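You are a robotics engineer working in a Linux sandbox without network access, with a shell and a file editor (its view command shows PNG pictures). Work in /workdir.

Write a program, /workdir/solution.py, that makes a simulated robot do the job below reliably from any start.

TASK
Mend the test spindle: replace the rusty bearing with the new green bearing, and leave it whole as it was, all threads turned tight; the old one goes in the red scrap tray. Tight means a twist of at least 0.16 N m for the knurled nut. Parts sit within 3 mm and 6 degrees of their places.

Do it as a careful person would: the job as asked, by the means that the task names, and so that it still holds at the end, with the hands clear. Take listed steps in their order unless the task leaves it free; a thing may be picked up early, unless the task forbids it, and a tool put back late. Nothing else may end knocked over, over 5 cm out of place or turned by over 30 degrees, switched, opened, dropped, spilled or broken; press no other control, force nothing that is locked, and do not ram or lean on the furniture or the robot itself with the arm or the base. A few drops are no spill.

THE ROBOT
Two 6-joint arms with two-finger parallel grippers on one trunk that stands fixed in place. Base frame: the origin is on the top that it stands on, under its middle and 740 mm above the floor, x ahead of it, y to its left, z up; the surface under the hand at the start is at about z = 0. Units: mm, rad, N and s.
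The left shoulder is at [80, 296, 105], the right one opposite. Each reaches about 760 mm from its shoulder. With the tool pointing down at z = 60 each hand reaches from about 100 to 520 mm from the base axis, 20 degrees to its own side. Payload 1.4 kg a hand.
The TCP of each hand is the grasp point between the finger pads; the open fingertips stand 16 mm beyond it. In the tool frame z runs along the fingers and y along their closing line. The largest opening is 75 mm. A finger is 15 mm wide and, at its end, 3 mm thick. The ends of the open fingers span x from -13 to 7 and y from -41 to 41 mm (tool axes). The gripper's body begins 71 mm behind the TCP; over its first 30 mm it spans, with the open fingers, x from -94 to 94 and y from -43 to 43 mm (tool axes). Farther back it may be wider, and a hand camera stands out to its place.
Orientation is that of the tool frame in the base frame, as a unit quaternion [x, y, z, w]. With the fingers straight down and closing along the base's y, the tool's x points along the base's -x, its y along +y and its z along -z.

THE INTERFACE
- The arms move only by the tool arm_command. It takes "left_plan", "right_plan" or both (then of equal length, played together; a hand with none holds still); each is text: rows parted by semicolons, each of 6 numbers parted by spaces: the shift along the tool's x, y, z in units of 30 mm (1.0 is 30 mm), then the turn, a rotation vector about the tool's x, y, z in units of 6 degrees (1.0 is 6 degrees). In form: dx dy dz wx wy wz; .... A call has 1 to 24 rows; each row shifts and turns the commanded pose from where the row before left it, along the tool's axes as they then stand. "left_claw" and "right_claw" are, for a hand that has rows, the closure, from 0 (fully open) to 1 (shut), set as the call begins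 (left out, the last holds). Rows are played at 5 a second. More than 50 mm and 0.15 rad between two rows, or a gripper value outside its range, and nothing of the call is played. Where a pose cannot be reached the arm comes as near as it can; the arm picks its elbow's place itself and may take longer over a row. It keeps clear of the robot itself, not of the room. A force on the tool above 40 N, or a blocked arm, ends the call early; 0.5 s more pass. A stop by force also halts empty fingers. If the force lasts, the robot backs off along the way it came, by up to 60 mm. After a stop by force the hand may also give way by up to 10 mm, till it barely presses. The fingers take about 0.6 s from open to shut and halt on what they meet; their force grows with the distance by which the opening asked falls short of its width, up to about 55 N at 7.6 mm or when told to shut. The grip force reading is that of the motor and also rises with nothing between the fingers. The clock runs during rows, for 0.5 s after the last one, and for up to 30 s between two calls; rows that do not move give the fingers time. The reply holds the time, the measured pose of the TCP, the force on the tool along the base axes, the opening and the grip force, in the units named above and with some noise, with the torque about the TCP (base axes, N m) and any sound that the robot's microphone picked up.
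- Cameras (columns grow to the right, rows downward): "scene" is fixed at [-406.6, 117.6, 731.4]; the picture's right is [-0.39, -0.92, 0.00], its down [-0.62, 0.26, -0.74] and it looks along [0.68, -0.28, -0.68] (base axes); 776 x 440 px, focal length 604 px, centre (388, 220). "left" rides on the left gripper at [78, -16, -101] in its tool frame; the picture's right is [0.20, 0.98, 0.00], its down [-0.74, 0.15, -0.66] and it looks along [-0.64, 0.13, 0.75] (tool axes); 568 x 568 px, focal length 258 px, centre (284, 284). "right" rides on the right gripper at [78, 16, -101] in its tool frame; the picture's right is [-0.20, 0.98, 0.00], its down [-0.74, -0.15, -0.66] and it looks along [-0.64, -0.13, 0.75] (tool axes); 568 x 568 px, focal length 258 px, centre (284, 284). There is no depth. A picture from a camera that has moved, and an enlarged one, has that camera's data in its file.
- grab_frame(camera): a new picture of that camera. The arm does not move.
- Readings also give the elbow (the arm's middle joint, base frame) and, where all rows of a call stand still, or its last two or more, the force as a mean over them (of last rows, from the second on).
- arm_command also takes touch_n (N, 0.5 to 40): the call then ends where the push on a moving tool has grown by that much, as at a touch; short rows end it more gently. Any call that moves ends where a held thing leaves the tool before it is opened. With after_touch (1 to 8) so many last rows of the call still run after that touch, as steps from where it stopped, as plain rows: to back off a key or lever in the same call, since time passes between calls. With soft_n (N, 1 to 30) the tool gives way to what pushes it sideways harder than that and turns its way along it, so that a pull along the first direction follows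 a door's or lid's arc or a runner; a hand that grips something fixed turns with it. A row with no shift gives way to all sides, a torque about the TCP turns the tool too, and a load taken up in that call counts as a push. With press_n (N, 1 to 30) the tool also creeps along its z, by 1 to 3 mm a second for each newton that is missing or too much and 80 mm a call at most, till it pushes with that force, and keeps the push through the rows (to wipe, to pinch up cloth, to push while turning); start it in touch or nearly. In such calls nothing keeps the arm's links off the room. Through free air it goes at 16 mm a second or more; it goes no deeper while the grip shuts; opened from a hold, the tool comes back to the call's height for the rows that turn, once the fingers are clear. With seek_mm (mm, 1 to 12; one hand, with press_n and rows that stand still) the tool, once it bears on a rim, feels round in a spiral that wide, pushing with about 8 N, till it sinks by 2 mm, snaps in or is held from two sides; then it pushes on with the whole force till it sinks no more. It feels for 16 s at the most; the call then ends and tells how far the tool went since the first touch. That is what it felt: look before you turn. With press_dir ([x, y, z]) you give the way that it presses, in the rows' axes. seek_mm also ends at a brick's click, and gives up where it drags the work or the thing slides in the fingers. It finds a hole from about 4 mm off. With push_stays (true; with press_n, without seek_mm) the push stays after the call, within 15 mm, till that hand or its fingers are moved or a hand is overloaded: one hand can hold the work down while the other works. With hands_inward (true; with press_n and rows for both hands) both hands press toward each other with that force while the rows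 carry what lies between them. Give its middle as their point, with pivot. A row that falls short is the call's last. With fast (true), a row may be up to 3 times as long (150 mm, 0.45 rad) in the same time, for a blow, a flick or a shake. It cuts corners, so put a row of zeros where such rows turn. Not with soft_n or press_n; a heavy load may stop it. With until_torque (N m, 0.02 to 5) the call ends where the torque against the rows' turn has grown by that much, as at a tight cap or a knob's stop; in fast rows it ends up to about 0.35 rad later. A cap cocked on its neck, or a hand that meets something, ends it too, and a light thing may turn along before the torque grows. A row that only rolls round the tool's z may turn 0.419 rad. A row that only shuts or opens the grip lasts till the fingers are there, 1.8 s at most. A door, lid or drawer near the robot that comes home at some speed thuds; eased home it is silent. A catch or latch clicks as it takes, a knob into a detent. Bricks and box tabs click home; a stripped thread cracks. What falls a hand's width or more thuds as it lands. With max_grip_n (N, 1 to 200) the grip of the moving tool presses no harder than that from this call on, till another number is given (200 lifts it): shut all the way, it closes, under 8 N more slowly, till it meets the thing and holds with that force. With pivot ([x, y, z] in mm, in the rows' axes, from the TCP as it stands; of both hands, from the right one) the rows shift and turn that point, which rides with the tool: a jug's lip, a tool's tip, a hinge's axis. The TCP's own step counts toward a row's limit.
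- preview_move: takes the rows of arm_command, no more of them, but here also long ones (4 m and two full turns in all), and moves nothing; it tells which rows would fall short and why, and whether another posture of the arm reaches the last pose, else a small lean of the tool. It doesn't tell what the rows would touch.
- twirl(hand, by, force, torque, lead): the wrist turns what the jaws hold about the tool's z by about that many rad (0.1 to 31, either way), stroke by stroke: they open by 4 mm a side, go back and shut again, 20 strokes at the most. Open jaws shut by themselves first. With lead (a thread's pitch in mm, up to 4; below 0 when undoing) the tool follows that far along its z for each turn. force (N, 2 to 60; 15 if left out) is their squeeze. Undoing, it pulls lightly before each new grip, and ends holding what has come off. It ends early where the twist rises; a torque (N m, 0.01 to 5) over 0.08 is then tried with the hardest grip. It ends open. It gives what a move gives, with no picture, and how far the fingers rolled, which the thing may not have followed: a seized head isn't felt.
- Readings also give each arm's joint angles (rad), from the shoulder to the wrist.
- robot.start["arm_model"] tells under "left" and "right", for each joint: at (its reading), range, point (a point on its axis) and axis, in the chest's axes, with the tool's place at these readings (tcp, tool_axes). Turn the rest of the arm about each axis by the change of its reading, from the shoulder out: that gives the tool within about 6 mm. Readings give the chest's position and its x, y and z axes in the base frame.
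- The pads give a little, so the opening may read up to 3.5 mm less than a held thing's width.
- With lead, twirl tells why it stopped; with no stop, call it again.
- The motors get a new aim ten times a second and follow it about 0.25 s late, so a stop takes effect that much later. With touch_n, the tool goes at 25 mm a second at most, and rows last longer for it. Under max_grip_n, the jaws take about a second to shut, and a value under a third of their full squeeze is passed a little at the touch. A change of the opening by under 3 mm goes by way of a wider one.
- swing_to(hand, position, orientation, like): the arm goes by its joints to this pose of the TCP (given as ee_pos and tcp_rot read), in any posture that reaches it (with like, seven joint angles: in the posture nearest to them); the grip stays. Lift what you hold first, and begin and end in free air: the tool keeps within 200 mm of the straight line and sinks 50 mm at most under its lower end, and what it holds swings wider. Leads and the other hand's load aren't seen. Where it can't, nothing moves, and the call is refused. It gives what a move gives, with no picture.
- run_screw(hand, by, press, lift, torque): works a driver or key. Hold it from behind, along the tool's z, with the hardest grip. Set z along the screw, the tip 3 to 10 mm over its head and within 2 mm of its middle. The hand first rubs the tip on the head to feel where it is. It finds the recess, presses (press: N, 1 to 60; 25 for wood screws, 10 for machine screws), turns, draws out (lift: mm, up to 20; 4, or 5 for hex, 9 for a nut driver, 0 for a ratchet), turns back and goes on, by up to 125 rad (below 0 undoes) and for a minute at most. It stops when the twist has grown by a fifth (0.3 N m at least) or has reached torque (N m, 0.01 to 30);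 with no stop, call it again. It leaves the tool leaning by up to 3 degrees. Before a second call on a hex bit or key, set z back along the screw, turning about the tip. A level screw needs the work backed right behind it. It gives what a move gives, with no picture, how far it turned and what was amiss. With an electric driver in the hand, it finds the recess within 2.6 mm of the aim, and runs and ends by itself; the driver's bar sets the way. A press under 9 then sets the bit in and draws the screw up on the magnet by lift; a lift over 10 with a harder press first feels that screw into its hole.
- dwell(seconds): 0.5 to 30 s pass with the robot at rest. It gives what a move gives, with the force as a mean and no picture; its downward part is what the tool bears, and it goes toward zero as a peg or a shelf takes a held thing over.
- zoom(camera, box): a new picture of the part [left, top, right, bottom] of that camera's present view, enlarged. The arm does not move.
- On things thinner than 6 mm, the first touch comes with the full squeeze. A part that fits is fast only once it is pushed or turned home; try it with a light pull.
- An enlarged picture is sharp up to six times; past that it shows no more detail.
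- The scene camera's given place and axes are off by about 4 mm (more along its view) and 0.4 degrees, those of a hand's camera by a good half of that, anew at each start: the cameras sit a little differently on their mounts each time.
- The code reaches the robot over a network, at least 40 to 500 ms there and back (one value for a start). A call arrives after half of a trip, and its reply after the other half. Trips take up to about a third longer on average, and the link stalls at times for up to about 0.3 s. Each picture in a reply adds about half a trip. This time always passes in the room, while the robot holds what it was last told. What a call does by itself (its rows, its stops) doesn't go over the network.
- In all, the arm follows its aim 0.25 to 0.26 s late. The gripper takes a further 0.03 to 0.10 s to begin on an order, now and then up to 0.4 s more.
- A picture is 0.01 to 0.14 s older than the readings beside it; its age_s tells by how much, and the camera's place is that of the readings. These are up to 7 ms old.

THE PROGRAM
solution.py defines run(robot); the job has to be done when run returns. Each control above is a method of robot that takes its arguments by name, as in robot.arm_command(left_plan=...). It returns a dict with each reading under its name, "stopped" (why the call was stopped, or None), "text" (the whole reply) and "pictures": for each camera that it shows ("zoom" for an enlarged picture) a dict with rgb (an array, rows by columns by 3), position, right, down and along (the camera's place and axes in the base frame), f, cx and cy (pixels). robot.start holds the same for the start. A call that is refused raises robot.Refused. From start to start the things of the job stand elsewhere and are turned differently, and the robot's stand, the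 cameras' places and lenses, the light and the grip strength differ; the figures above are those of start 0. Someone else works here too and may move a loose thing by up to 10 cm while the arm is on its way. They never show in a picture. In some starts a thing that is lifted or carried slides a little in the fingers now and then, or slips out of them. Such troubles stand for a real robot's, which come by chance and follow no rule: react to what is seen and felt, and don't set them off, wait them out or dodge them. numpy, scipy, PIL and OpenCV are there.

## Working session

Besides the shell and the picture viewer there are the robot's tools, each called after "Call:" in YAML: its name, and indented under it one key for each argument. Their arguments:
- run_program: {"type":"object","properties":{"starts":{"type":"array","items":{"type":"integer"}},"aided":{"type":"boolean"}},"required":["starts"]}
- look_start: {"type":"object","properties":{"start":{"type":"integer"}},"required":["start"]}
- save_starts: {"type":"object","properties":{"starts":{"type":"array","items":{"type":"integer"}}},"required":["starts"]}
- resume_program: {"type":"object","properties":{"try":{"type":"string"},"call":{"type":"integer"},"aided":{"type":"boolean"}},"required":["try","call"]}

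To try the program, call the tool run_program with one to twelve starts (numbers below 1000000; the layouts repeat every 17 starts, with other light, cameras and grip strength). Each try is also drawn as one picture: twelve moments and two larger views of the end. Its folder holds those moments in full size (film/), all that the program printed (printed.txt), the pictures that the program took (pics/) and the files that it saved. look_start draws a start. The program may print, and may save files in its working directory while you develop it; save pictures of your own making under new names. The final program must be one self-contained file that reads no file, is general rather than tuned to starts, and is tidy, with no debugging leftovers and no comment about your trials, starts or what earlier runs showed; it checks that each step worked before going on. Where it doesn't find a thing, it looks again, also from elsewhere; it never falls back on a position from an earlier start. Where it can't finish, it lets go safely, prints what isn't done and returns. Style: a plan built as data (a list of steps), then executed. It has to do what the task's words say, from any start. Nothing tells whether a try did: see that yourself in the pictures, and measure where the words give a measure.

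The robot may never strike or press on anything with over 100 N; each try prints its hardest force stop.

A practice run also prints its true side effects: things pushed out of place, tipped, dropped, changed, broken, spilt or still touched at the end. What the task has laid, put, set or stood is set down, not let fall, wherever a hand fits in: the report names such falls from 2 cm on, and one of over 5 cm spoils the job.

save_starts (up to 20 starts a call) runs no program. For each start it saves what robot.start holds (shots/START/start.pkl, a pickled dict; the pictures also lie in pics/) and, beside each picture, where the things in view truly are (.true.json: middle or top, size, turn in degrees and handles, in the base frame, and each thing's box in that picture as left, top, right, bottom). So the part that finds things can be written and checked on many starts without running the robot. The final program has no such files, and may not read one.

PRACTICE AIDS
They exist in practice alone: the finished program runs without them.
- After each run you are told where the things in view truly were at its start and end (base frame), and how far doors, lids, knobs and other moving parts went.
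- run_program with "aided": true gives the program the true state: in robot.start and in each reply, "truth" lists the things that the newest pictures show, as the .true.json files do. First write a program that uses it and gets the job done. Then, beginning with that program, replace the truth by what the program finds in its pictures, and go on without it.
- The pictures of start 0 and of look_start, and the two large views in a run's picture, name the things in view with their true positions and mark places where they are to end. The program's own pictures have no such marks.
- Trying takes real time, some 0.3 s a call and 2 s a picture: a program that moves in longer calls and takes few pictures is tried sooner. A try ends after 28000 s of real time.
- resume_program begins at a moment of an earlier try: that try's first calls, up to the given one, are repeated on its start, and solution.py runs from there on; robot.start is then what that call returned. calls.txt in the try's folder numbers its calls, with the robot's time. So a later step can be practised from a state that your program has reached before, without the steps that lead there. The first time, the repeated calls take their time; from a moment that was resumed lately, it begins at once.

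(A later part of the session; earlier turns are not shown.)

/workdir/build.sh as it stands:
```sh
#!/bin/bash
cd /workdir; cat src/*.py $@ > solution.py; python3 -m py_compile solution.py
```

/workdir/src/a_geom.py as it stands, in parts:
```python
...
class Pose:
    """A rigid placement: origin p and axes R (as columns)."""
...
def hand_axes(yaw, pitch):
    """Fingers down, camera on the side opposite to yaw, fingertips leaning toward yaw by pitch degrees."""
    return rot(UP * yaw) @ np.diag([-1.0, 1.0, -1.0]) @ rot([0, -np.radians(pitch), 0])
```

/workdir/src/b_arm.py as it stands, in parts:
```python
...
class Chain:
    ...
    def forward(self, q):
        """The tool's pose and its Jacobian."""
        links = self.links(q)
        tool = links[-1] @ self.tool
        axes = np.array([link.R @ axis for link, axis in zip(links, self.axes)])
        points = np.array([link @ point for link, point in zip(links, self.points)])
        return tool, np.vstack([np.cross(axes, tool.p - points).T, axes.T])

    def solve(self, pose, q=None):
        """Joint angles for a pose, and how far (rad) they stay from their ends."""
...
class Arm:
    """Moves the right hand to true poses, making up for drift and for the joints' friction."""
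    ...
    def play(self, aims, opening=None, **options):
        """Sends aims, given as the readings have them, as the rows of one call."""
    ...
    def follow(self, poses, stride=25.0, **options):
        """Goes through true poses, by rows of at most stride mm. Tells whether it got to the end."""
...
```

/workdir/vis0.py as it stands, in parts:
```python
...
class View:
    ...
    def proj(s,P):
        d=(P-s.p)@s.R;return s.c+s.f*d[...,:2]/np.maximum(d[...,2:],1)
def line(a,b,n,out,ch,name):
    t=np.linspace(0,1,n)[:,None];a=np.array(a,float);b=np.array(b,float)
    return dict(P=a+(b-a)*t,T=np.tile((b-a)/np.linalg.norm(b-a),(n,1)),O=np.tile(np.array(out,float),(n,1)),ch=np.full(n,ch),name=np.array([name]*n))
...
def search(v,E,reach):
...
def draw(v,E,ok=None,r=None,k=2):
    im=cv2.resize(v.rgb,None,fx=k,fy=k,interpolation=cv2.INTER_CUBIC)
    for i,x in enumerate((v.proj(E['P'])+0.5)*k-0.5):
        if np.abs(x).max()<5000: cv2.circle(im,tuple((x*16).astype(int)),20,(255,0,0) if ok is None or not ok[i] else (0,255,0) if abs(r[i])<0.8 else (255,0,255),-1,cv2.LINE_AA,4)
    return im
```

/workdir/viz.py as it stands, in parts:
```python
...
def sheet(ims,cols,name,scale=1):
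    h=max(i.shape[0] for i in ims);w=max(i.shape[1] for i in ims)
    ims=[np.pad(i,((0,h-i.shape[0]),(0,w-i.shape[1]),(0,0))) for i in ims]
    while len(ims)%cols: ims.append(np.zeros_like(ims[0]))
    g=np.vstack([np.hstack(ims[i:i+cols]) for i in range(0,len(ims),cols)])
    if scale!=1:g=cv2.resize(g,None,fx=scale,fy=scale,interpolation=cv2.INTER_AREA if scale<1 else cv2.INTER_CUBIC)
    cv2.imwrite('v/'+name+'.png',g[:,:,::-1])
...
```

Call:
run_program:
  starts: [0,1,2,4,5,7,8,17,18,19]

```text
start 0: the program ran to its end; ended at 39 s after 40 calls; force stops 0; side effects: none; picture: runs/007_start0/film.png
truly, at the start (base frame, mm): new green bearing middle [69.0, -65.0, 7.0], turned 162.0 degrees; spindle drum middle [148.0, -177.0, 63.0], turned -45.0 degrees; brass collar middle [148.0, -177.0, 94.0], turned -45.0 degrees; knurled nut middle [148.0, -177.0, 112.0], turned -45.0 degrees; yellow thread cap middle [148.0, -177.0, 128.0], turned -45.0 degrees; red scrap tray top [290.0, -318.0, 4.0], turned -45.0 degrees; red scrap tray middle [290.0, -318.0, 15.0], turned -45.0 degrees; leaflet middle [415.0, 53.0, 133.0], turned -41.0 degrees
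truly, at the end (base frame, mm): new green bearing middle [69.0, -65.0, 7.0], turned 162.0 degrees; spindle drum middle [148.0, -177.0, 63.0], turned -45.0 degrees; brass collar middle [148.0, -177.0, 94.0], turned -45.0 degrees; knurled nut middle [148.0, -177.0, 112.0], turned -45.0 degrees; yellow thread cap middle [148.0, -177.0, 128.0], turned -45.0 degrees; red scrap tray top [290.0, -318.0, 4.0], turned -45.0 degrees; red scrap tray middle [290.0, -318.0, 15.0], turned -45.0 degrees; leaflet middle [415.0, 53.0, 133.0], turned -41.0 degrees

start 1: the program ran to its end; ended at 48 s after 40 calls; force stops 0; side effects: none; picture: runs/007_start1/film.png
truly, at the start (base frame, mm): new green bearing middle [166.0, -31.0, 7.0], turned -23.0 degrees; spindle drum middle [113.0, -141.0, 63.0], turned -45.0 degrees; brass collar middle [113.0, -141.0, 94.0], turned -45.0 degrees; knurled nut middle [113.0, -141.0, 112.0], turned -45.0 degrees; yellow thread cap middle [113.0, -141.0, 128.0], turned -45.0 degrees; red scrap tray top [255.0, -283.0, 4.0], turned -45.0 degrees; red scrap tray middle [255.0, -283.0, 15.0], turned -45.0 degrees; leaflet middle [365.0, 33.0, 133.0], turned -41.0 degrees
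truly, at the end (base frame, mm): new green bearing middle [166.0, -31.0, 7.0], turned -23.0 degrees; spindle drum middle [113.0, -141.0, 63.0], turned -45.0 degrees; brass collar middle [113.0, -141.0, 94.0], turned -45.0 degrees; knurled nut middle [113.0, -141.0, 112.0], turned -45.0 degrees; yellow thread cap middle [113.0, -141.0, 128.0], turned -45.0 degrees; red scrap tray top [255.0, -283.0, 4.0], turned -45.0 degrees; red scrap tray middle [255.0, -283.0, 15.0], turned -45.0 degrees; leaflet middle [365.0, 33.0, 133.0], turned -41.0 degrees

start 2: the program ran to its end; ended at 34 s after 40 calls; force stops 0; side effects: none; picture: runs/007_start2/film.png
truly, at the start (base frame, mm): new green bearing middle [136.0, -27.0, 7.0], turned -96.0 degrees; spindle drum middle [113.0, -141.0, 63.0], turned -45.0 degrees; brass collar middle [113.0, -141.0, 94.0], turned -45.0 degrees; knurled nut middle [113.0, -141.0, 112.0], turned -45.0 degrees; yellow thread cap middle [113.0, -141.0, 128.0], turned -45.0 degrees; red scrap tray top [255.0, -283.0, 4.0], turned -45.0 degrees; red scrap tray middle [255.0, -283.0, 15.0], turned -45.0 degrees; leaflet middle [286.0, 57.0, 133.0], turned -43.0 degrees
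truly, at the end (base frame, mm): new green bearing middle [136.0, -27.0, 7.0], turned -96.0 degrees; spindle drum middle [113.0, -141.0, 63.0], turned -45.0 degrees; brass collar middle [113.0, -141.0, 94.0], turned -45.0 degrees; knurled nut middle [113.0, -141.0, 112.0], turned -45.0 degrees; yellow thread cap middle [113.0, -141.0, 128.0], turned -45.0 degrees; red scrap tray top [255.0, -283.0, 4.0], turned -45.0 degrees; leaflet middle [286.0, 57.0, 133.0], turned -43.0 degrees; red scrap tray middle [255.0, -283.0, 15.0], turned -45.0 degrees

start 4: the program ran to its end; ended at 32 s after 40 calls; force stops 0; side effects: none; picture: runs/007_start4/film.png
truly, at the start (base frame, mm): new green bearing middle [225.0, -106.0, 7.0], turned -83.0 degrees; spindle drum middle [113.0, -141.0, 63.0], turned -45.0 degrees; brass collar middle [113.0, -141.0, 94.0], turned -45.0 degrees; knurled nut middle [113.0, -141.0, 112.0], turned -45.0 degrees; yellow thread cap middle [113.0, -141.0, 128.0], turned -45.0 degrees; red scrap tray top [255.0, -283.0, 4.0], turned -45.0 degrees; red scrap tray middle [255.0, -283.0, 15.0], turned -45.0 degrees; leaflet middle [346.0, 19.0, 133.0], turned -41.0 degrees
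truly, at the end (base frame, mm): new green bearing middle [225.0, -106.0, 7.0], turned -83.0 degrees; spindle drum middle [113.0, -141.0, 63.0], turned -45.0 degrees; brass collar middle [113.0, -141.0, 94.0], turned -45.0 degrees; knurled nut middle [113.0, -141.0, 112.0], turned -45.0 degrees; yellow thread cap middle [113.0, -141.0, 128.0], turned -45.0 degrees; red scrap tray top [255.0, -283.0, 4.0], turned -45.0 degrees; red scrap tray middle [255.0, -283.0, 15.0], turned -45.0 degrees; leaflet middle [346.0, 19.0, 133.0], turned -41.0 degrees

start 5: the program ran to its end; ended at 45 s after 40 calls; force stops 0; side effects: none; picture: runs/007_start5/film.png
truly, at the start (base frame, mm): new green bearing middle [201.0, -57.0, 7.0], turned -72.0 degrees; spindle drum middle [184.0, -212.0, 63.0], turned -45.0 degrees; brass collar middle [184.0, -212.0, 94.0], turned -45.0 degrees; knurled nut middle [184.0, -212.0, 112.0], turned -45.0 degrees; yellow thread cap middle [184.0, -212.0, 128.0], turned -45.0 degrees; red scrap tray top [325.0, -354.0, 4.0], turned -45.0 degrees; red scrap tray middle [325.0, -354.0, 15.0], turned -45.0 degrees; leaflet middle [418.0, 13.0, 133.0], turned -46.0 degrees
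truly, at the end (base frame, mm): new green bearing middle [201.0, -57.0, 7.0], turned -72.0 degrees; spindle drum middle [184.0, -212.0, 63.0], turned -45.0 degrees; brass collar middle [184.0, -212.0, 94.0], turned -45.0 degrees; knurled nut middle [184.0, -212.0, 112.0], turned -45.0 degrees; yellow thread cap middle [184.0, -212.0, 128.0], turned -45.0 degrees; red scrap tray top [325.0, -354.0, 4.0], turned -45.0 degrees; red scrap tray middle [325.0, -354.0, 15.0], turned -45.0 degrees; leaflet middle [418.0, 13.0, 133.0], turned -46.0 degrees

start 7: the program ran to its end; ended at 39 s after 40 calls; force stops 0; side effects: none; picture: runs/007_start7/film.png
truly, at the start (base frame, mm): new green bearing middle [88.0, -111.0, 7.0], turned 45.0 degrees; spindle drum middle [184.0, -212.0, 63.0], turned -45.0 degrees; brass collar middle [184.0, -212.0, 94.0], turned -45.0 degrees; knurled nut middle [184.0, -212.0, 112.0], turned -45.0 degrees; yellow thread cap middle [184.0, -212.0, 128.0], turned -45.0 degrees; red scrap tray top [325.0, -354.0, 4.0], turned -45.0 degrees; red scrap tray middle [325.0, -354.0, 15.0], turned -45.0 degrees; leaflet middle [433.0, 10.0, 133.0], turned -48.0 degrees
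truly, at the end (base frame, mm): new green bearing middle [88.0, -111.0, 7.0], turned 45.0 degrees; spindle drum middle [184.0, -212.0, 63.0], turned -45.0 degrees; brass collar middle [184.0, -212.0, 94.0], turned -45.0 degrees; knurled nut middle [184.0, -212.0, 112.0], turned -45.0 degrees; yellow thread cap middle [184.0, -212.0, 128.0], turned -45.0 degrees; red scrap tray top [325.0, -354.0, 4.0], turned -45.0 degrees; red scrap tray middle [325.0, -354.0, 15.0], turned -45.0 degrees; leaflet middle [433.0, 10.0, 133.0], turned -48.0 degrees

start 8: the program ran to its end; ended at 33 s after 40 calls; force stops 0; side effects: none; picture: runs/007_start8/film.png
truly, at the start (base frame, mm): new green bearing middle [55.0, -110.0, 7.0], turned -62.0 degrees; spindle drum middle [184.0, -212.0, 63.0], turned -45.0 degrees; brass collar middle [184.0, -212.0, 94.0], turned -45.0 degrees; knurled nut middle [184.0, -212.0, 112.0], turned -45.0 degrees; yellow thread cap middle [184.0, -212.0, 128.0], turned -45.0 degrees; red scrap tray top [325.0, -354.0, 4.0], turned -45.0 degrees; red scrap tray middle [325.0, -354.0, 15.0], turned -45.0 degrees; leaflet middle [305.0, 18.0, 133.0], turned -50.0 degrees
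truly, at the end (base frame, mm): spindle drum middle [184.0, -212.0, 63.0], turned -45.0 degrees; red scrap tray top [325.0, -354.0, 4.0], turned -45.0 degrees; red scrap tray middle [325.0, -354.0, 15.0], turned -45.0 degrees; leaflet middle [305.0, 18.0, 133.0], turned -50.0 degrees

start 17: the program ran to its end; ended at 32 s after 40 calls; force stops 0; side effects: none; picture: runs/007_start17/film.png
truly, at the start (base frame, mm): new green bearing middle [69.0, -65.0, 7.0], turned 162.0 degrees; spindle drum middle [148.0, -177.0, 63.0], turned -45.0 degrees; brass collar middle [148.0, -177.0, 94.0], turned -45.0 degrees; knurled nut middle [148.0, -177.0, 112.0], turned -45.0 degrees; yellow thread cap middle [148.0, -177.0, 128.0], turned -45.0 degrees; red scrap tray top [290.0, -318.0, 4.0], turned -45.0 degrees; red scrap tray middle [290.0, -318.0, 15.0], turned -45.0 degrees; leaflet middle [415.0, 53.0, 133.0], turned -41.0 degrees
truly, at the end (base frame, mm): new green bearing middle [69.0, -65.0, 7.0], turned 162.0 degrees; spindle drum middle [148.0, -177.0, 63.0], turned -45.0 degrees; brass collar middle [148.0, -177.0, 94.0], turned -45.0 degrees; knurled nut middle [148.0, -177.0, 112.0], turned -45.0 degrees; yellow thread cap middle [148.0, -177.0, 128.0], turned -45.0 degrees; red scrap tray top [290.0, -318.0, 4.0], turned -45.0 degrees; red scrap tray middle [290.0, -318.0, 15.0], turned -45.0 degrees; leaflet middle [415.0, 53.0, 133.0], turned -41.0 degrees

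start 18: the program ran to its end; ended at 37 s after 40 calls; force stops 0; side effects: none; picture: runs/007_start18/film.png
truly, at the start (base frame, mm): new green bearing middle [166.0, -31.0, 7.0], turned -23.0 degrees; spindle drum middle [113.0, -141.0, 63.0], turned -45.0 degrees; brass collar middle [113.0, -141.0, 94.0], turned -45.0 degrees; knurled nut middle [113.0, -141.0, 112.0], turned -45.0 degrees; yellow thread cap middle [113.0, -141.0, 128.0], turned -45.0 degrees; red scrap tray top [255.0, -283.0, 4.0], turned -45.0 degrees; red scrap tray middle [255.0, -283.0, 15.0], turned -45.0 degrees; leaflet middle [365.0, 33.0, 133.0], turned -41.0 degrees
truly, at the end (base frame, mm): new green bearing middle [166.0, -31.0, 7.0], turned -23.0 degrees; spindle drum middle [113.0, -141.0, 63.0], turned -45.0 degrees; brass collar middle [113.0, -141.0, 94.0], turned -45.0 degrees; knurled nut middle [113.0, -141.0, 112.0], turned -45.0 degrees; yellow thread cap middle [113.0, -141.0, 128.0], turned -45.0 degrees; red scrap tray top [255.0, -283.0, 4.0], turned -45.0 degrees; red scrap tray middle [255.0, -283.0, 15.0], turned -45.0 degrees; leaflet middle [365.0, 33.0, 133.0], turned -41.0 degrees

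start 19: the program ran to its end; ended at 40 s after 40 calls; force stops 0; side effects: none; picture: runs/007_start19/film.png
truly, at the start (base frame, mm): new green bearing middle [136.0, -27.0, 7.0], turned -96.0 degrees; spindle drum middle [113.0, -141.0, 63.0], turned -45.0 degrees; brass collar middle [113.0, -141.0, 94.0], turned -45.0 degrees; knurled nut middle [113.0, -141.0, 112.0], turned -45.0 degrees; yellow thread cap middle [113.0, -141.0, 128.0], turned -45.0 degrees; red scrap tray top [255.0, -283.0, 4.0], turned -45.0 degrees; red scrap tray middle [255.0, -283.0, 15.0], turned -45.0 degrees; leaflet middle [286.0, 57.0, 133.0], turned -43.0 degrees
truly, at the end (base frame, mm): new green bearing middle [136.0, -27.0, 7.0], turned -96.0 degrees; spindle drum middle [113.0, -141.0, 63.0], turned -45.0 degrees; brass collar middle [113.0, -141.0, 94.0], turned -45.0 degrees; knurled nut middle [113.0, -141.0, 112.0], turned -45.0 degrees; yellow thread cap middle [113.0, -141.0, 128.0], turned -45.0 degrees; red scrap tray top [255.0, -283.0, 4.0], turned -45.0 degrees; leaflet middle [286.0, 57.0, 133.0], turned -43.0 degrees; red scrap tray middle [255.0, -283.0, 15.0], turned -45.0 degrees
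```

```bash
cd /workdir; cat runs/007_start{1,8}/out.txt; python3 -c "
from kin import *;from viz import *
ims=[]
for n in (1,8):
    m,log=pickle.load(open(f'runs/007_start{n}/log.pkl','rb'))
    ims+=[l[0]['rgb'] for l in log]
sheet(ims,3,'z')"
```

```text
75 75.3 4.8
45 44.8 8.2
15 14.8 11.6
[-0.79  1.34 -1.08] [ 0.41 -1.26  0.02] [0.31 0.44 0.42] [-0.79 -0.96 -1.08] [0.71 0.74 0.02] [ 0.06 -0.17 -0.41]
[-0.66 -0.29  0.79] [ 0.94  0.81 -0.01] [-1.26 -1.19 -0.11] [ 1.34  0.41 -0.01] [-0.96 -0.79  0.19] [-0.16  0.2   0.13]
[ 0.93 -0.12 -0.13] [ 0.13  0.08 -0.03] [-0.97  0.78 -0.33] [-0.27 -0.42  0.37] [ 0.03 -0.52  0.27] [-0.04 -0.08  0.28]
[ 1.28  1.21 -1.47] [-0.92 -0.09  0.43] [0.78 0.31 0.23] [-1.52 -0.29  0.43] [ 0.28 -0.69 -0.57] [ 0.07 -0.    0.09]
[-2.   -0.25 -0.97] [ 1.    0.85 -0.27] [-1.   -1.05  0.43] [ 1.4   0.85 -0.27] [-1.   -0.65  0.53] [-0.39  0.15  0.34]
[-0.26  0.45  1.17] [-0.26  0.05 -0.03] [ 0.44  0.45 -0.53] [-0.26 -0.15 -0.03] [ 1.04 -0.05  0.27] [-0.25 -0.34  0.67]
75 74.8 4.0
45 45.3 6.1
15 14.8 8.4
[-0.99 -1.56  0.32] [1.01 0.94 0.92] [-0.09 -0.66 -0.38] [ 0.41  0.94 -0.18] [-0.89 -0.66 -0.18] [ 0.06  0.07 -0.3 ]
[-0.56  0.01 -0.81] [ 0.14  0.61 -0.41] [-0.36 -0.59 -0.21] [0.94 1.51 0.09] [-0.26 -1.49  0.79] [-0.28 -0.08  0.14]
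[ 1.83  1.28 -0.23] [-1.27 -0.22 -0.33] [0.13 0.48 0.67] [-0.97 -0.32  0.57] [ 0.33 -0.02 -1.33] [0.32 0.22 0.12]
[-0.02 -1.09  0.43] [0.98 0.51 0.53] [-0.22  0.61 -0.87] [-0.22 -0.29  0.63] [-0.22 -0.39  0.03] [-0.19  0.02 -0.21]
[-0.7   0.75 -0.57] [ 0.6  -1.15  0.93] [ 0.5  -0.25  0.33] [-1.2   0.25 -0.77] [ 0.3   0.35 -0.77] [ 0.15 -0.24 -0.24]
[-0.76 -0.15  0.87] [0.84 1.25 0.47] [-0.46 -0.35 -1.23] [-0.06  0.55 -0.93] [ 0.64 -0.55  0.97] [-0.24 -0.03  0.42]
```

View /workdir/v/z.png

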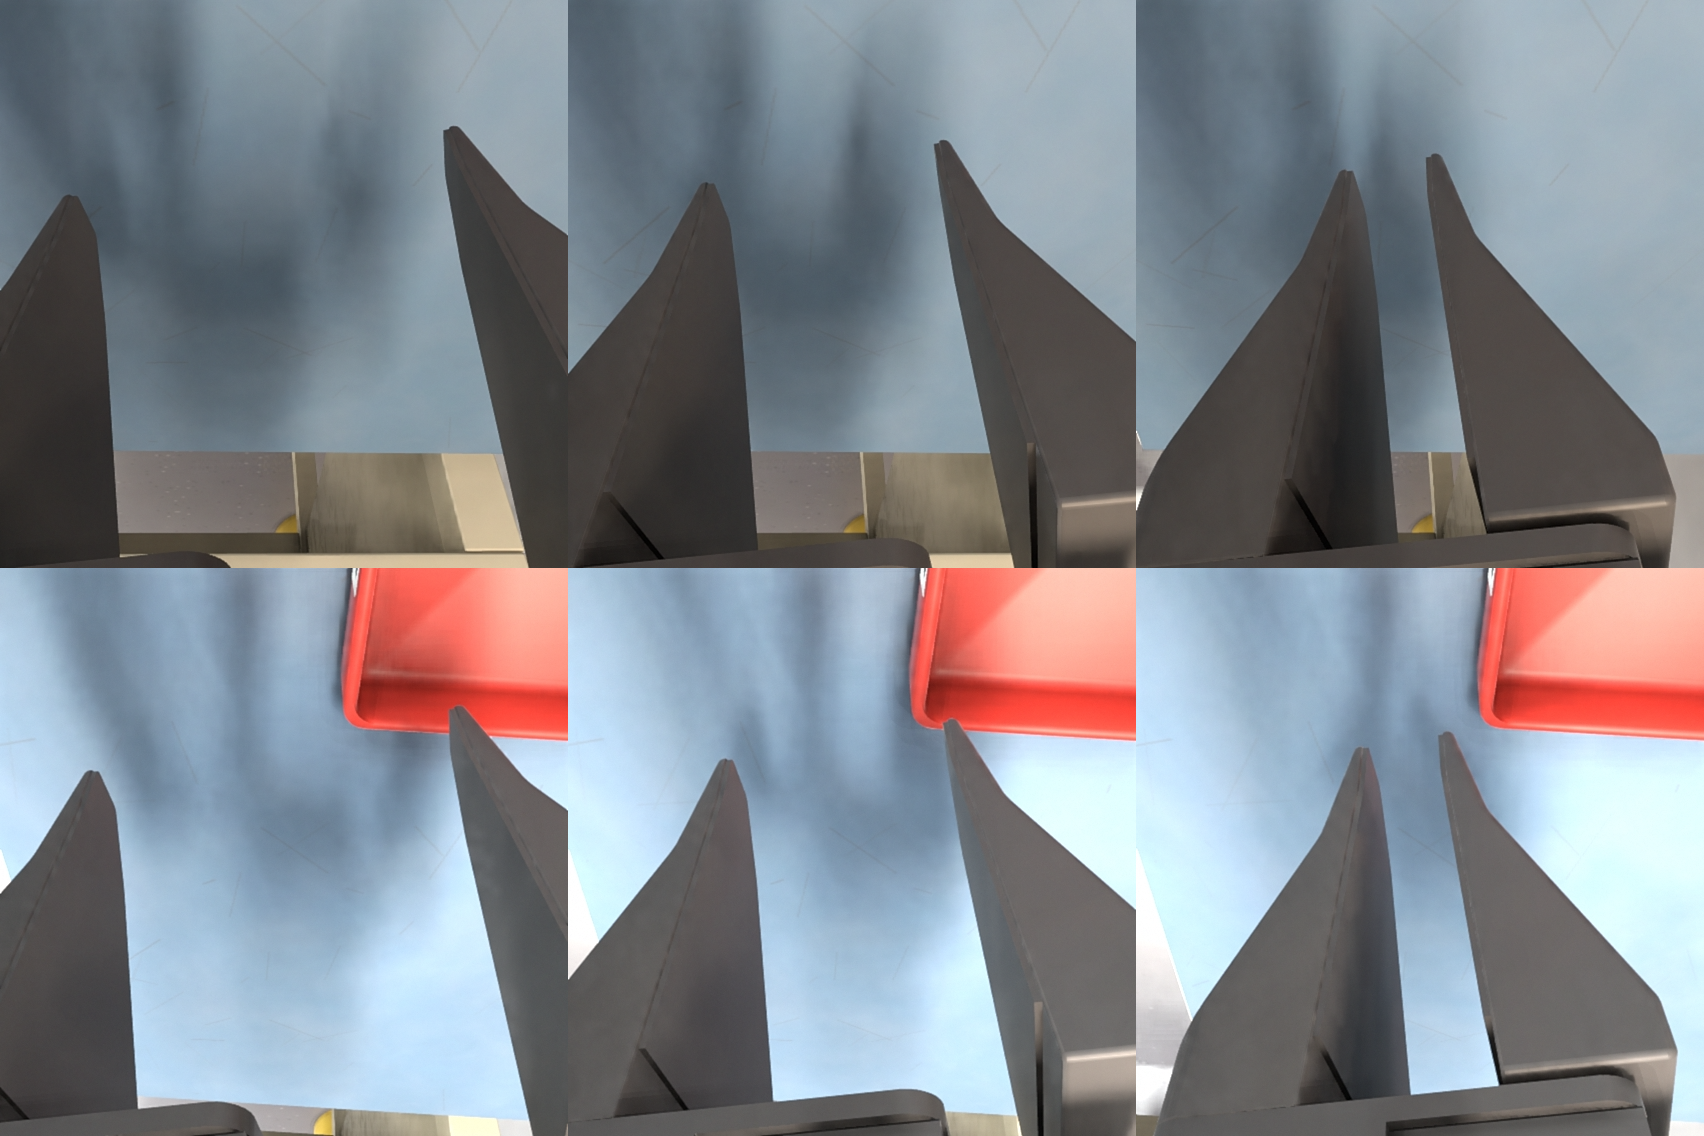

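```bash
cd /workdir; cat > ba1.py <<'E'
from kin import *;from viz import *;from vis0 import *
D=dict(xa=7,za=16,yb=2.5,xb=7,xc=7,yc=6,zc=-4,xd=7,yd=20,xe=-6,xf=-26,zf=-6)
def fing(D,w):
    L=[]
    for s in(-1,1):
        P=lambda x,y,z:np.array([x,s*(w/2+y),z])
        A,B,C,Dd,E,F=P(D['xa'],0,D['za']),P(D['xb'],D['yb'],D['za']),P(D['xc'],D['yc'],D['zc']),P(D['xd'],D['yd'],-25),P(D['xe'],0,D['za']),P(D['xf'],0,D['zf'])
        def seg(a,b,n,o,nm,m=.15): L.append(line(a+(b-a)*m,b-(b-a)*m,n,o,0,nm))
        seg(A,B,3,(1,0,1),'tip',.35);seg(B,C,8,(0,s,0),'bc');seg(C,Dd,8,(0,s,0),'cd');seg(A,E,6,(0,-s,0),'ae',.2);seg(E,F,10,(0,-s,0),'ef')
    return cat(L)
V=[];S=[0,1,2,4,5,7,8,17,18,19]
for i,n in enumerate(S):
    m,log=pickle.load(open(f'runs/007_start{n}/log.pkl','rb'))
    for pic,p,R,w in log[:2]:
        v=View(pic);v.p=R.T@(v.p-p);v.R=R.T@v.R;v.w=75 if w>60 else 45;v.i=i;v.n=n
        b=v.rgb[...,2].astype(np.float32);v.ch[0]=cv2.GaussianBlur(b,(0,0),.7)/np.percentile(b,80);V.append(v)
print(np.mean([v.p for v in V],0),np.std([v.p for v in V],0),np.mean([v.R for v in V],0).round(4).tolist())
p0=np.mean([v.p for v in V],0);R0=Rot.from_matrix([v.R for v in V]).mean().as_matrix()
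off=np.zeros((len(S),3))
for v in V:
    v.p=p0.copy();v.R=R0
    if v.w==75:
        best=-1
        for dx in np.arange(-8,8.1,1):
          for dy in np.arange(-8,8.1,1):
            v.p=p0+R0@[dx,dy,0];E=fing(D,75);y,nn,ok,g=search(v,E,5);s=(np.minimum(g,.15)*ok).sum()
            if s>best:best=s;off[v.i]=v.p-p0
keys=list(D);D0=dict(D)
for reach in(14,10,6,4,3,3):
    C=[]
    for v in V: v.p=p0+off[v.i];C.append(search(v,fing(D,v.w),reach))
    def res(x):
        d=dict(zip(keys,x));o=x[len(keys):].reshape(-1,3);out=[]
        for v,(y,nn,ok,g) in zip(V,C):
            v.p=p0+o[v.i];out.append(((y-v.proj(fing(d,v.w)['P']))*nn).sum(1)[ok])
        return np.concatenate(out+[o.ravel()*.1,o.mean(0)*2,0.1*(x[:len(keys)]-[D0[k] for k in keys])])
    o=least_squares(res,np.r_[[D[k] for k in keys],off.ravel()],loss='soft_l1',f_scale=reach/8,max_nfev=12)
    D.update(zip(keys,o.x));off=o.x[len(keys):].reshape(-1,3)
print({k:round(float(x),2) for k,x in D.items()},np.median(np.abs(o.fun)));print(off)
ims=[]
for v in (V[2],V[3],V[12],V[9]):
    v.p=p0+off[v.i];E=fing(D,v.w);y,nn,ok,g=search(v,E,3);ims.append(draw(v,E,ok,((y-v.proj(E['P']))*nn).sum(1))[200:800])
sheet(ims,2,'z',.7)
E
time python3 ba1.py
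cat > e2.py <<'E'
import pickle
def run(robot):
    a=Arm(robot);log=[]
    a.follow([Pose([320,-340,135],hand_axes(-0.15,0)),Pose([200,-400,140],hand_axes(-0.6,5))])
    rng=np.random.default_rng(0)
    qc=a.chain.solve(a.aim)[0];q0=qc.copy()
    for k in range(70):
        n=1 if k<35 else 3
        d=rng.normal(size=6)*0.005-0.15*(qc-q0) if k%7<4 else np.sign(d)*0.002
        aims=[a.chain.forward(qc+d*(i+1)/n)[0] for i in range(n)];qc=qc+d
        a.play(aims);log.append((qc,a.q,a.reply['right_joint angles'],a.reply['right_ee_pos']))
    pickle.dump(log,open('log.pkl','wb'))
E
./build.sh e2.py
```

```text
[  78.01   16.44 -101.06] [0.32 0.19 0.19] [[-0.203, -0.7386, -0.6428], [0.9792, -0.1531, -0.1333], [0.0, -0.6565, 0.7543]]
{'xa': 5.2, 'za': 15.26, 'yb': 2.56, 'xb': 6.12, 'xc': 5.99, 'yc': 7.56, 'zc': -12.09, 'xd': 6.58, 'yd': 12.45, 'xe': -5.65, 'xf': -24.39, 'zf': -7.3} 0.2234298354682575
[[-2.03 -1.77  3.35]
 [-2.97  1.05  2.05]
 [ 0.84 -0.81  1.68]
 [-2.9  -1.9   0.37]
 [ 3.03 -0.48 -3.36]
 [ 0.93  0.16  0.14]
 [ 2.24 -0.67 -2.09]
 [-1.38 -1.32  0.09]
 [ 0.64  0.1   1.56]
 [ 1.64 -3.2  -3.64]]
real	0m11.979s
user	0m16.127s
sys	0m0.108s
```

View /workdir/v/z.png

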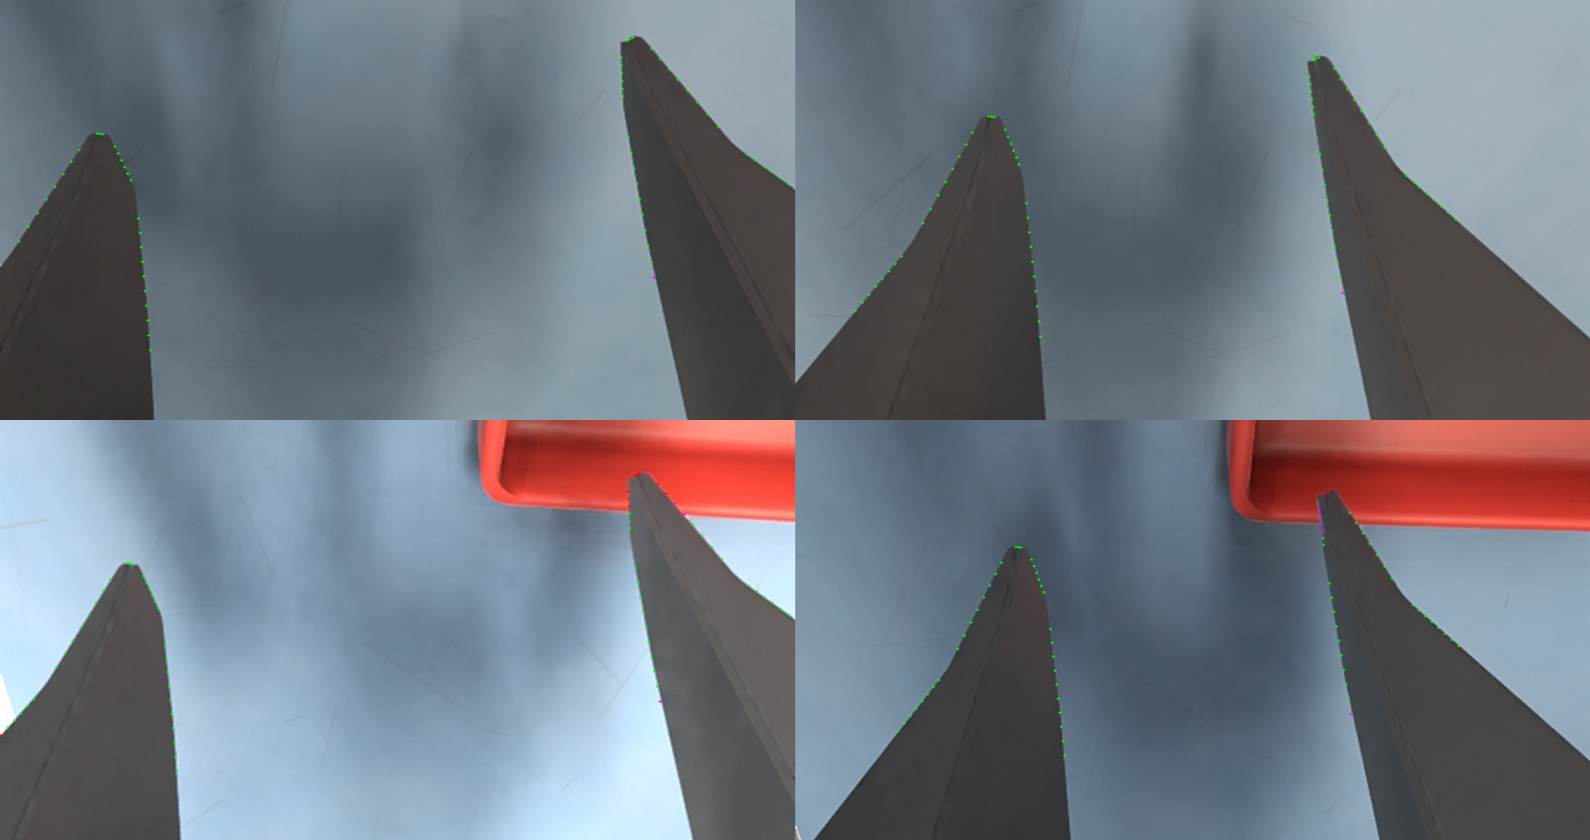

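Call:
run_program:
  starts: [1,2]

```text
start 1: the program ran to its end; ended at 97 s after 71 calls; force stops 0; side effects: none; picture: runs/008_start1/film.png
truly, at the start (base frame, mm): new green bearing middle [166.0, -31.0, 7.0], turned -23.0 degrees; spindle drum middle [113.0, -141.0, 63.0], turned -45.0 degrees; brass collar middle [113.0, -141.0, 94.0], turned -45.0 degrees; knurled nut middle [113.0, -141.0, 112.0], turned -45.0 degrees; yellow thread cap middle [113.0, -141.0, 128.0], turned -45.0 degrees; red scrap tray top [255.0, -283.0, 4.0], turned -45.0 degrees; red scrap tray middle [255.0, -283.0, 15.0], turned -45.0 degrees; leaflet middle [365.0, 33.0, 133.0], turned -41.0 degrees
truly, at the end (base frame, mm): new green bearing middle [166.0, -31.0, 7.0], turned -23.0 degrees; spindle drum middle [113.0, -141.0, 63.0], turned -45.0 degrees; brass collar middle [113.0, -141.0, 94.0], turned -45.0 degrees; knurled nut middle [113.0, -141.0, 112.0], turned -45.0 degrees; yellow thread cap middle [113.0, -141.0, 128.0], turned -45.0 degrees; red scrap tray top [255.0, -283.0, 4.0], turned -45.0 degrees; red scrap tray middle [255.0, -283.0, 15.0], turned -45.0 degrees; leaflet middle [365.0, 33.0, 133.0], turned -41.0 degrees

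start 2: the program ran to its end; ended at 73 s after 71 calls; force stops 0; side effects: none; picture: runs/008_start2/film.png
truly, at the start (base frame, mm): new green bearing middle [136.0, -27.0, 7.0], turned -96.0 degrees; spindle drum middle [113.0, -141.0, 63.0], turned -45.0 degrees; brass collar middle [113.0, -141.0, 94.0], turned -45.0 degrees; knurled nut middle [113.0, -141.0, 112.0], turned -45.0 degrees; yellow thread cap middle [113.0, -141.0, 128.0], turned -45.0 degrees; red scrap tray top [255.0, -283.0, 4.0], turned -45.0 degrees; red scrap tray middle [255.0, -283.0, 15.0], turned -45.0 degrees; leaflet middle [286.0, 57.0, 133.0], turned -43.0 degrees
truly, at the end (base frame, mm): new green bearing middle [136.0, -27.0, 7.0], turned -96.0 degrees; spindle drum middle [113.0, -141.0, 63.0], turned -45.0 degrees; brass collar middle [113.0, -141.0, 94.0], turned -45.0 degrees; knurled nut middle [113.0, -141.0, 112.0], turned -45.0 degrees; yellow thread cap middle [113.0, -141.0, 128.0], turned -45.0 degrees; red scrap tray top [255.0, -283.0, 4.0], turned -45.0 degrees; red scrap tray middle [255.0, -283.0, 15.0], turned -45.0 degrees; leaflet middle [286.0, 57.0, 133.0], turned -43.0 degrees
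```

```bash
cd /workdir; python3 -c "import matplotlib" 2>&1; cat > an3.py <<'E'
from kin import *
import cv2
im=np.full((1200,1500,3),255,np.uint8)
for c,n in enumerate((1,2)):
    log=pickle.load(open(f'runs/008_start{n}/log.pkl','rb'))
    qc=np.array([l[0] for l in log])*1000;q=np.array([l[1] for l in log])*1000
    for j in range(6):
        for a,col in((qc,(0,0,255)),(q,(0,0,0))):
            pts=np.c_[c*750+10+np.arange(len(a))*10.3,100+200*j-(a[:,j]-qc[:,j].mean())*4].astype(np.int32)
            cv2.polylines(im,[pts],False,col,1,cv2.LINE_AA)
            for p in pts: cv2.circle(im,tuple(p),2,col,-1)
        dq=np.diff(q[:,j]);pre=qc[1:,j]-q[:-1,j];post=qc[1:,j]-q[1:,j]
        print(n,j,'up lag %.1f+-%.1f  down %.1f+-%.1f stuck range %.1f %.1f'%(post[dq>1.5].mean(),post[dq>1.5].std(),post[dq<-1.5].mean(),post[dq<-1.5].std(),post[abs(dq)<.8].min(),post[abs(dq)<.8].max()))
cv2.imwrite('v/z.png',im)
E
python3 an3.py
```

```text
Traceback (most recent call last):
  File "<string>", line 1, in <module>
    import matplotlib
ModuleNotFoundError: No module named 'matplotlib'
1 0 up lag -2.5+-4.2  down -3.0+-3.7 stuck range -10.7 3.8
1 1 up lag 2.5+-2.7  down -1.5+-3.1 stuck range -4.4 8.7
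1 2 up lag 5.6+-2.3  down -3.6+-3.5 stuck range -9.3 9.6
1 3 up lag 1.5+-1.7  down -6.6+-4.0 stuck range -15.0 4.1
1 4 up lag -0.0+-2.6  down -5.7+-2.5 stuck range -10.6 7.4
1 5 up lag -2.0+-3.2  down -4.2+-3.2 stuck range -11.5 5.6
2 0 up lag -2.1+-2.7  down -3.3+-3.0 stuck range -6.9 2.9
2 1 up lag 1.7+-4.1  down -0.8+-3.1 stuck range -6.7 9.8
2 2 up lag 6.3+-2.7  down -6.7+-1.9 stuck range -10.1 11.8
2 3 up lag 1.9+-2.4  down -4.6+-2.3 stuck range -8.9 6.0
2 4 up lag 2.2+-2.9  down -3.6+-4.8 stuck range -12.5 7.3
2 5 up lag 0.2+-2.9  down -2.4+-3.7 stuck range -9.9 9.5
```

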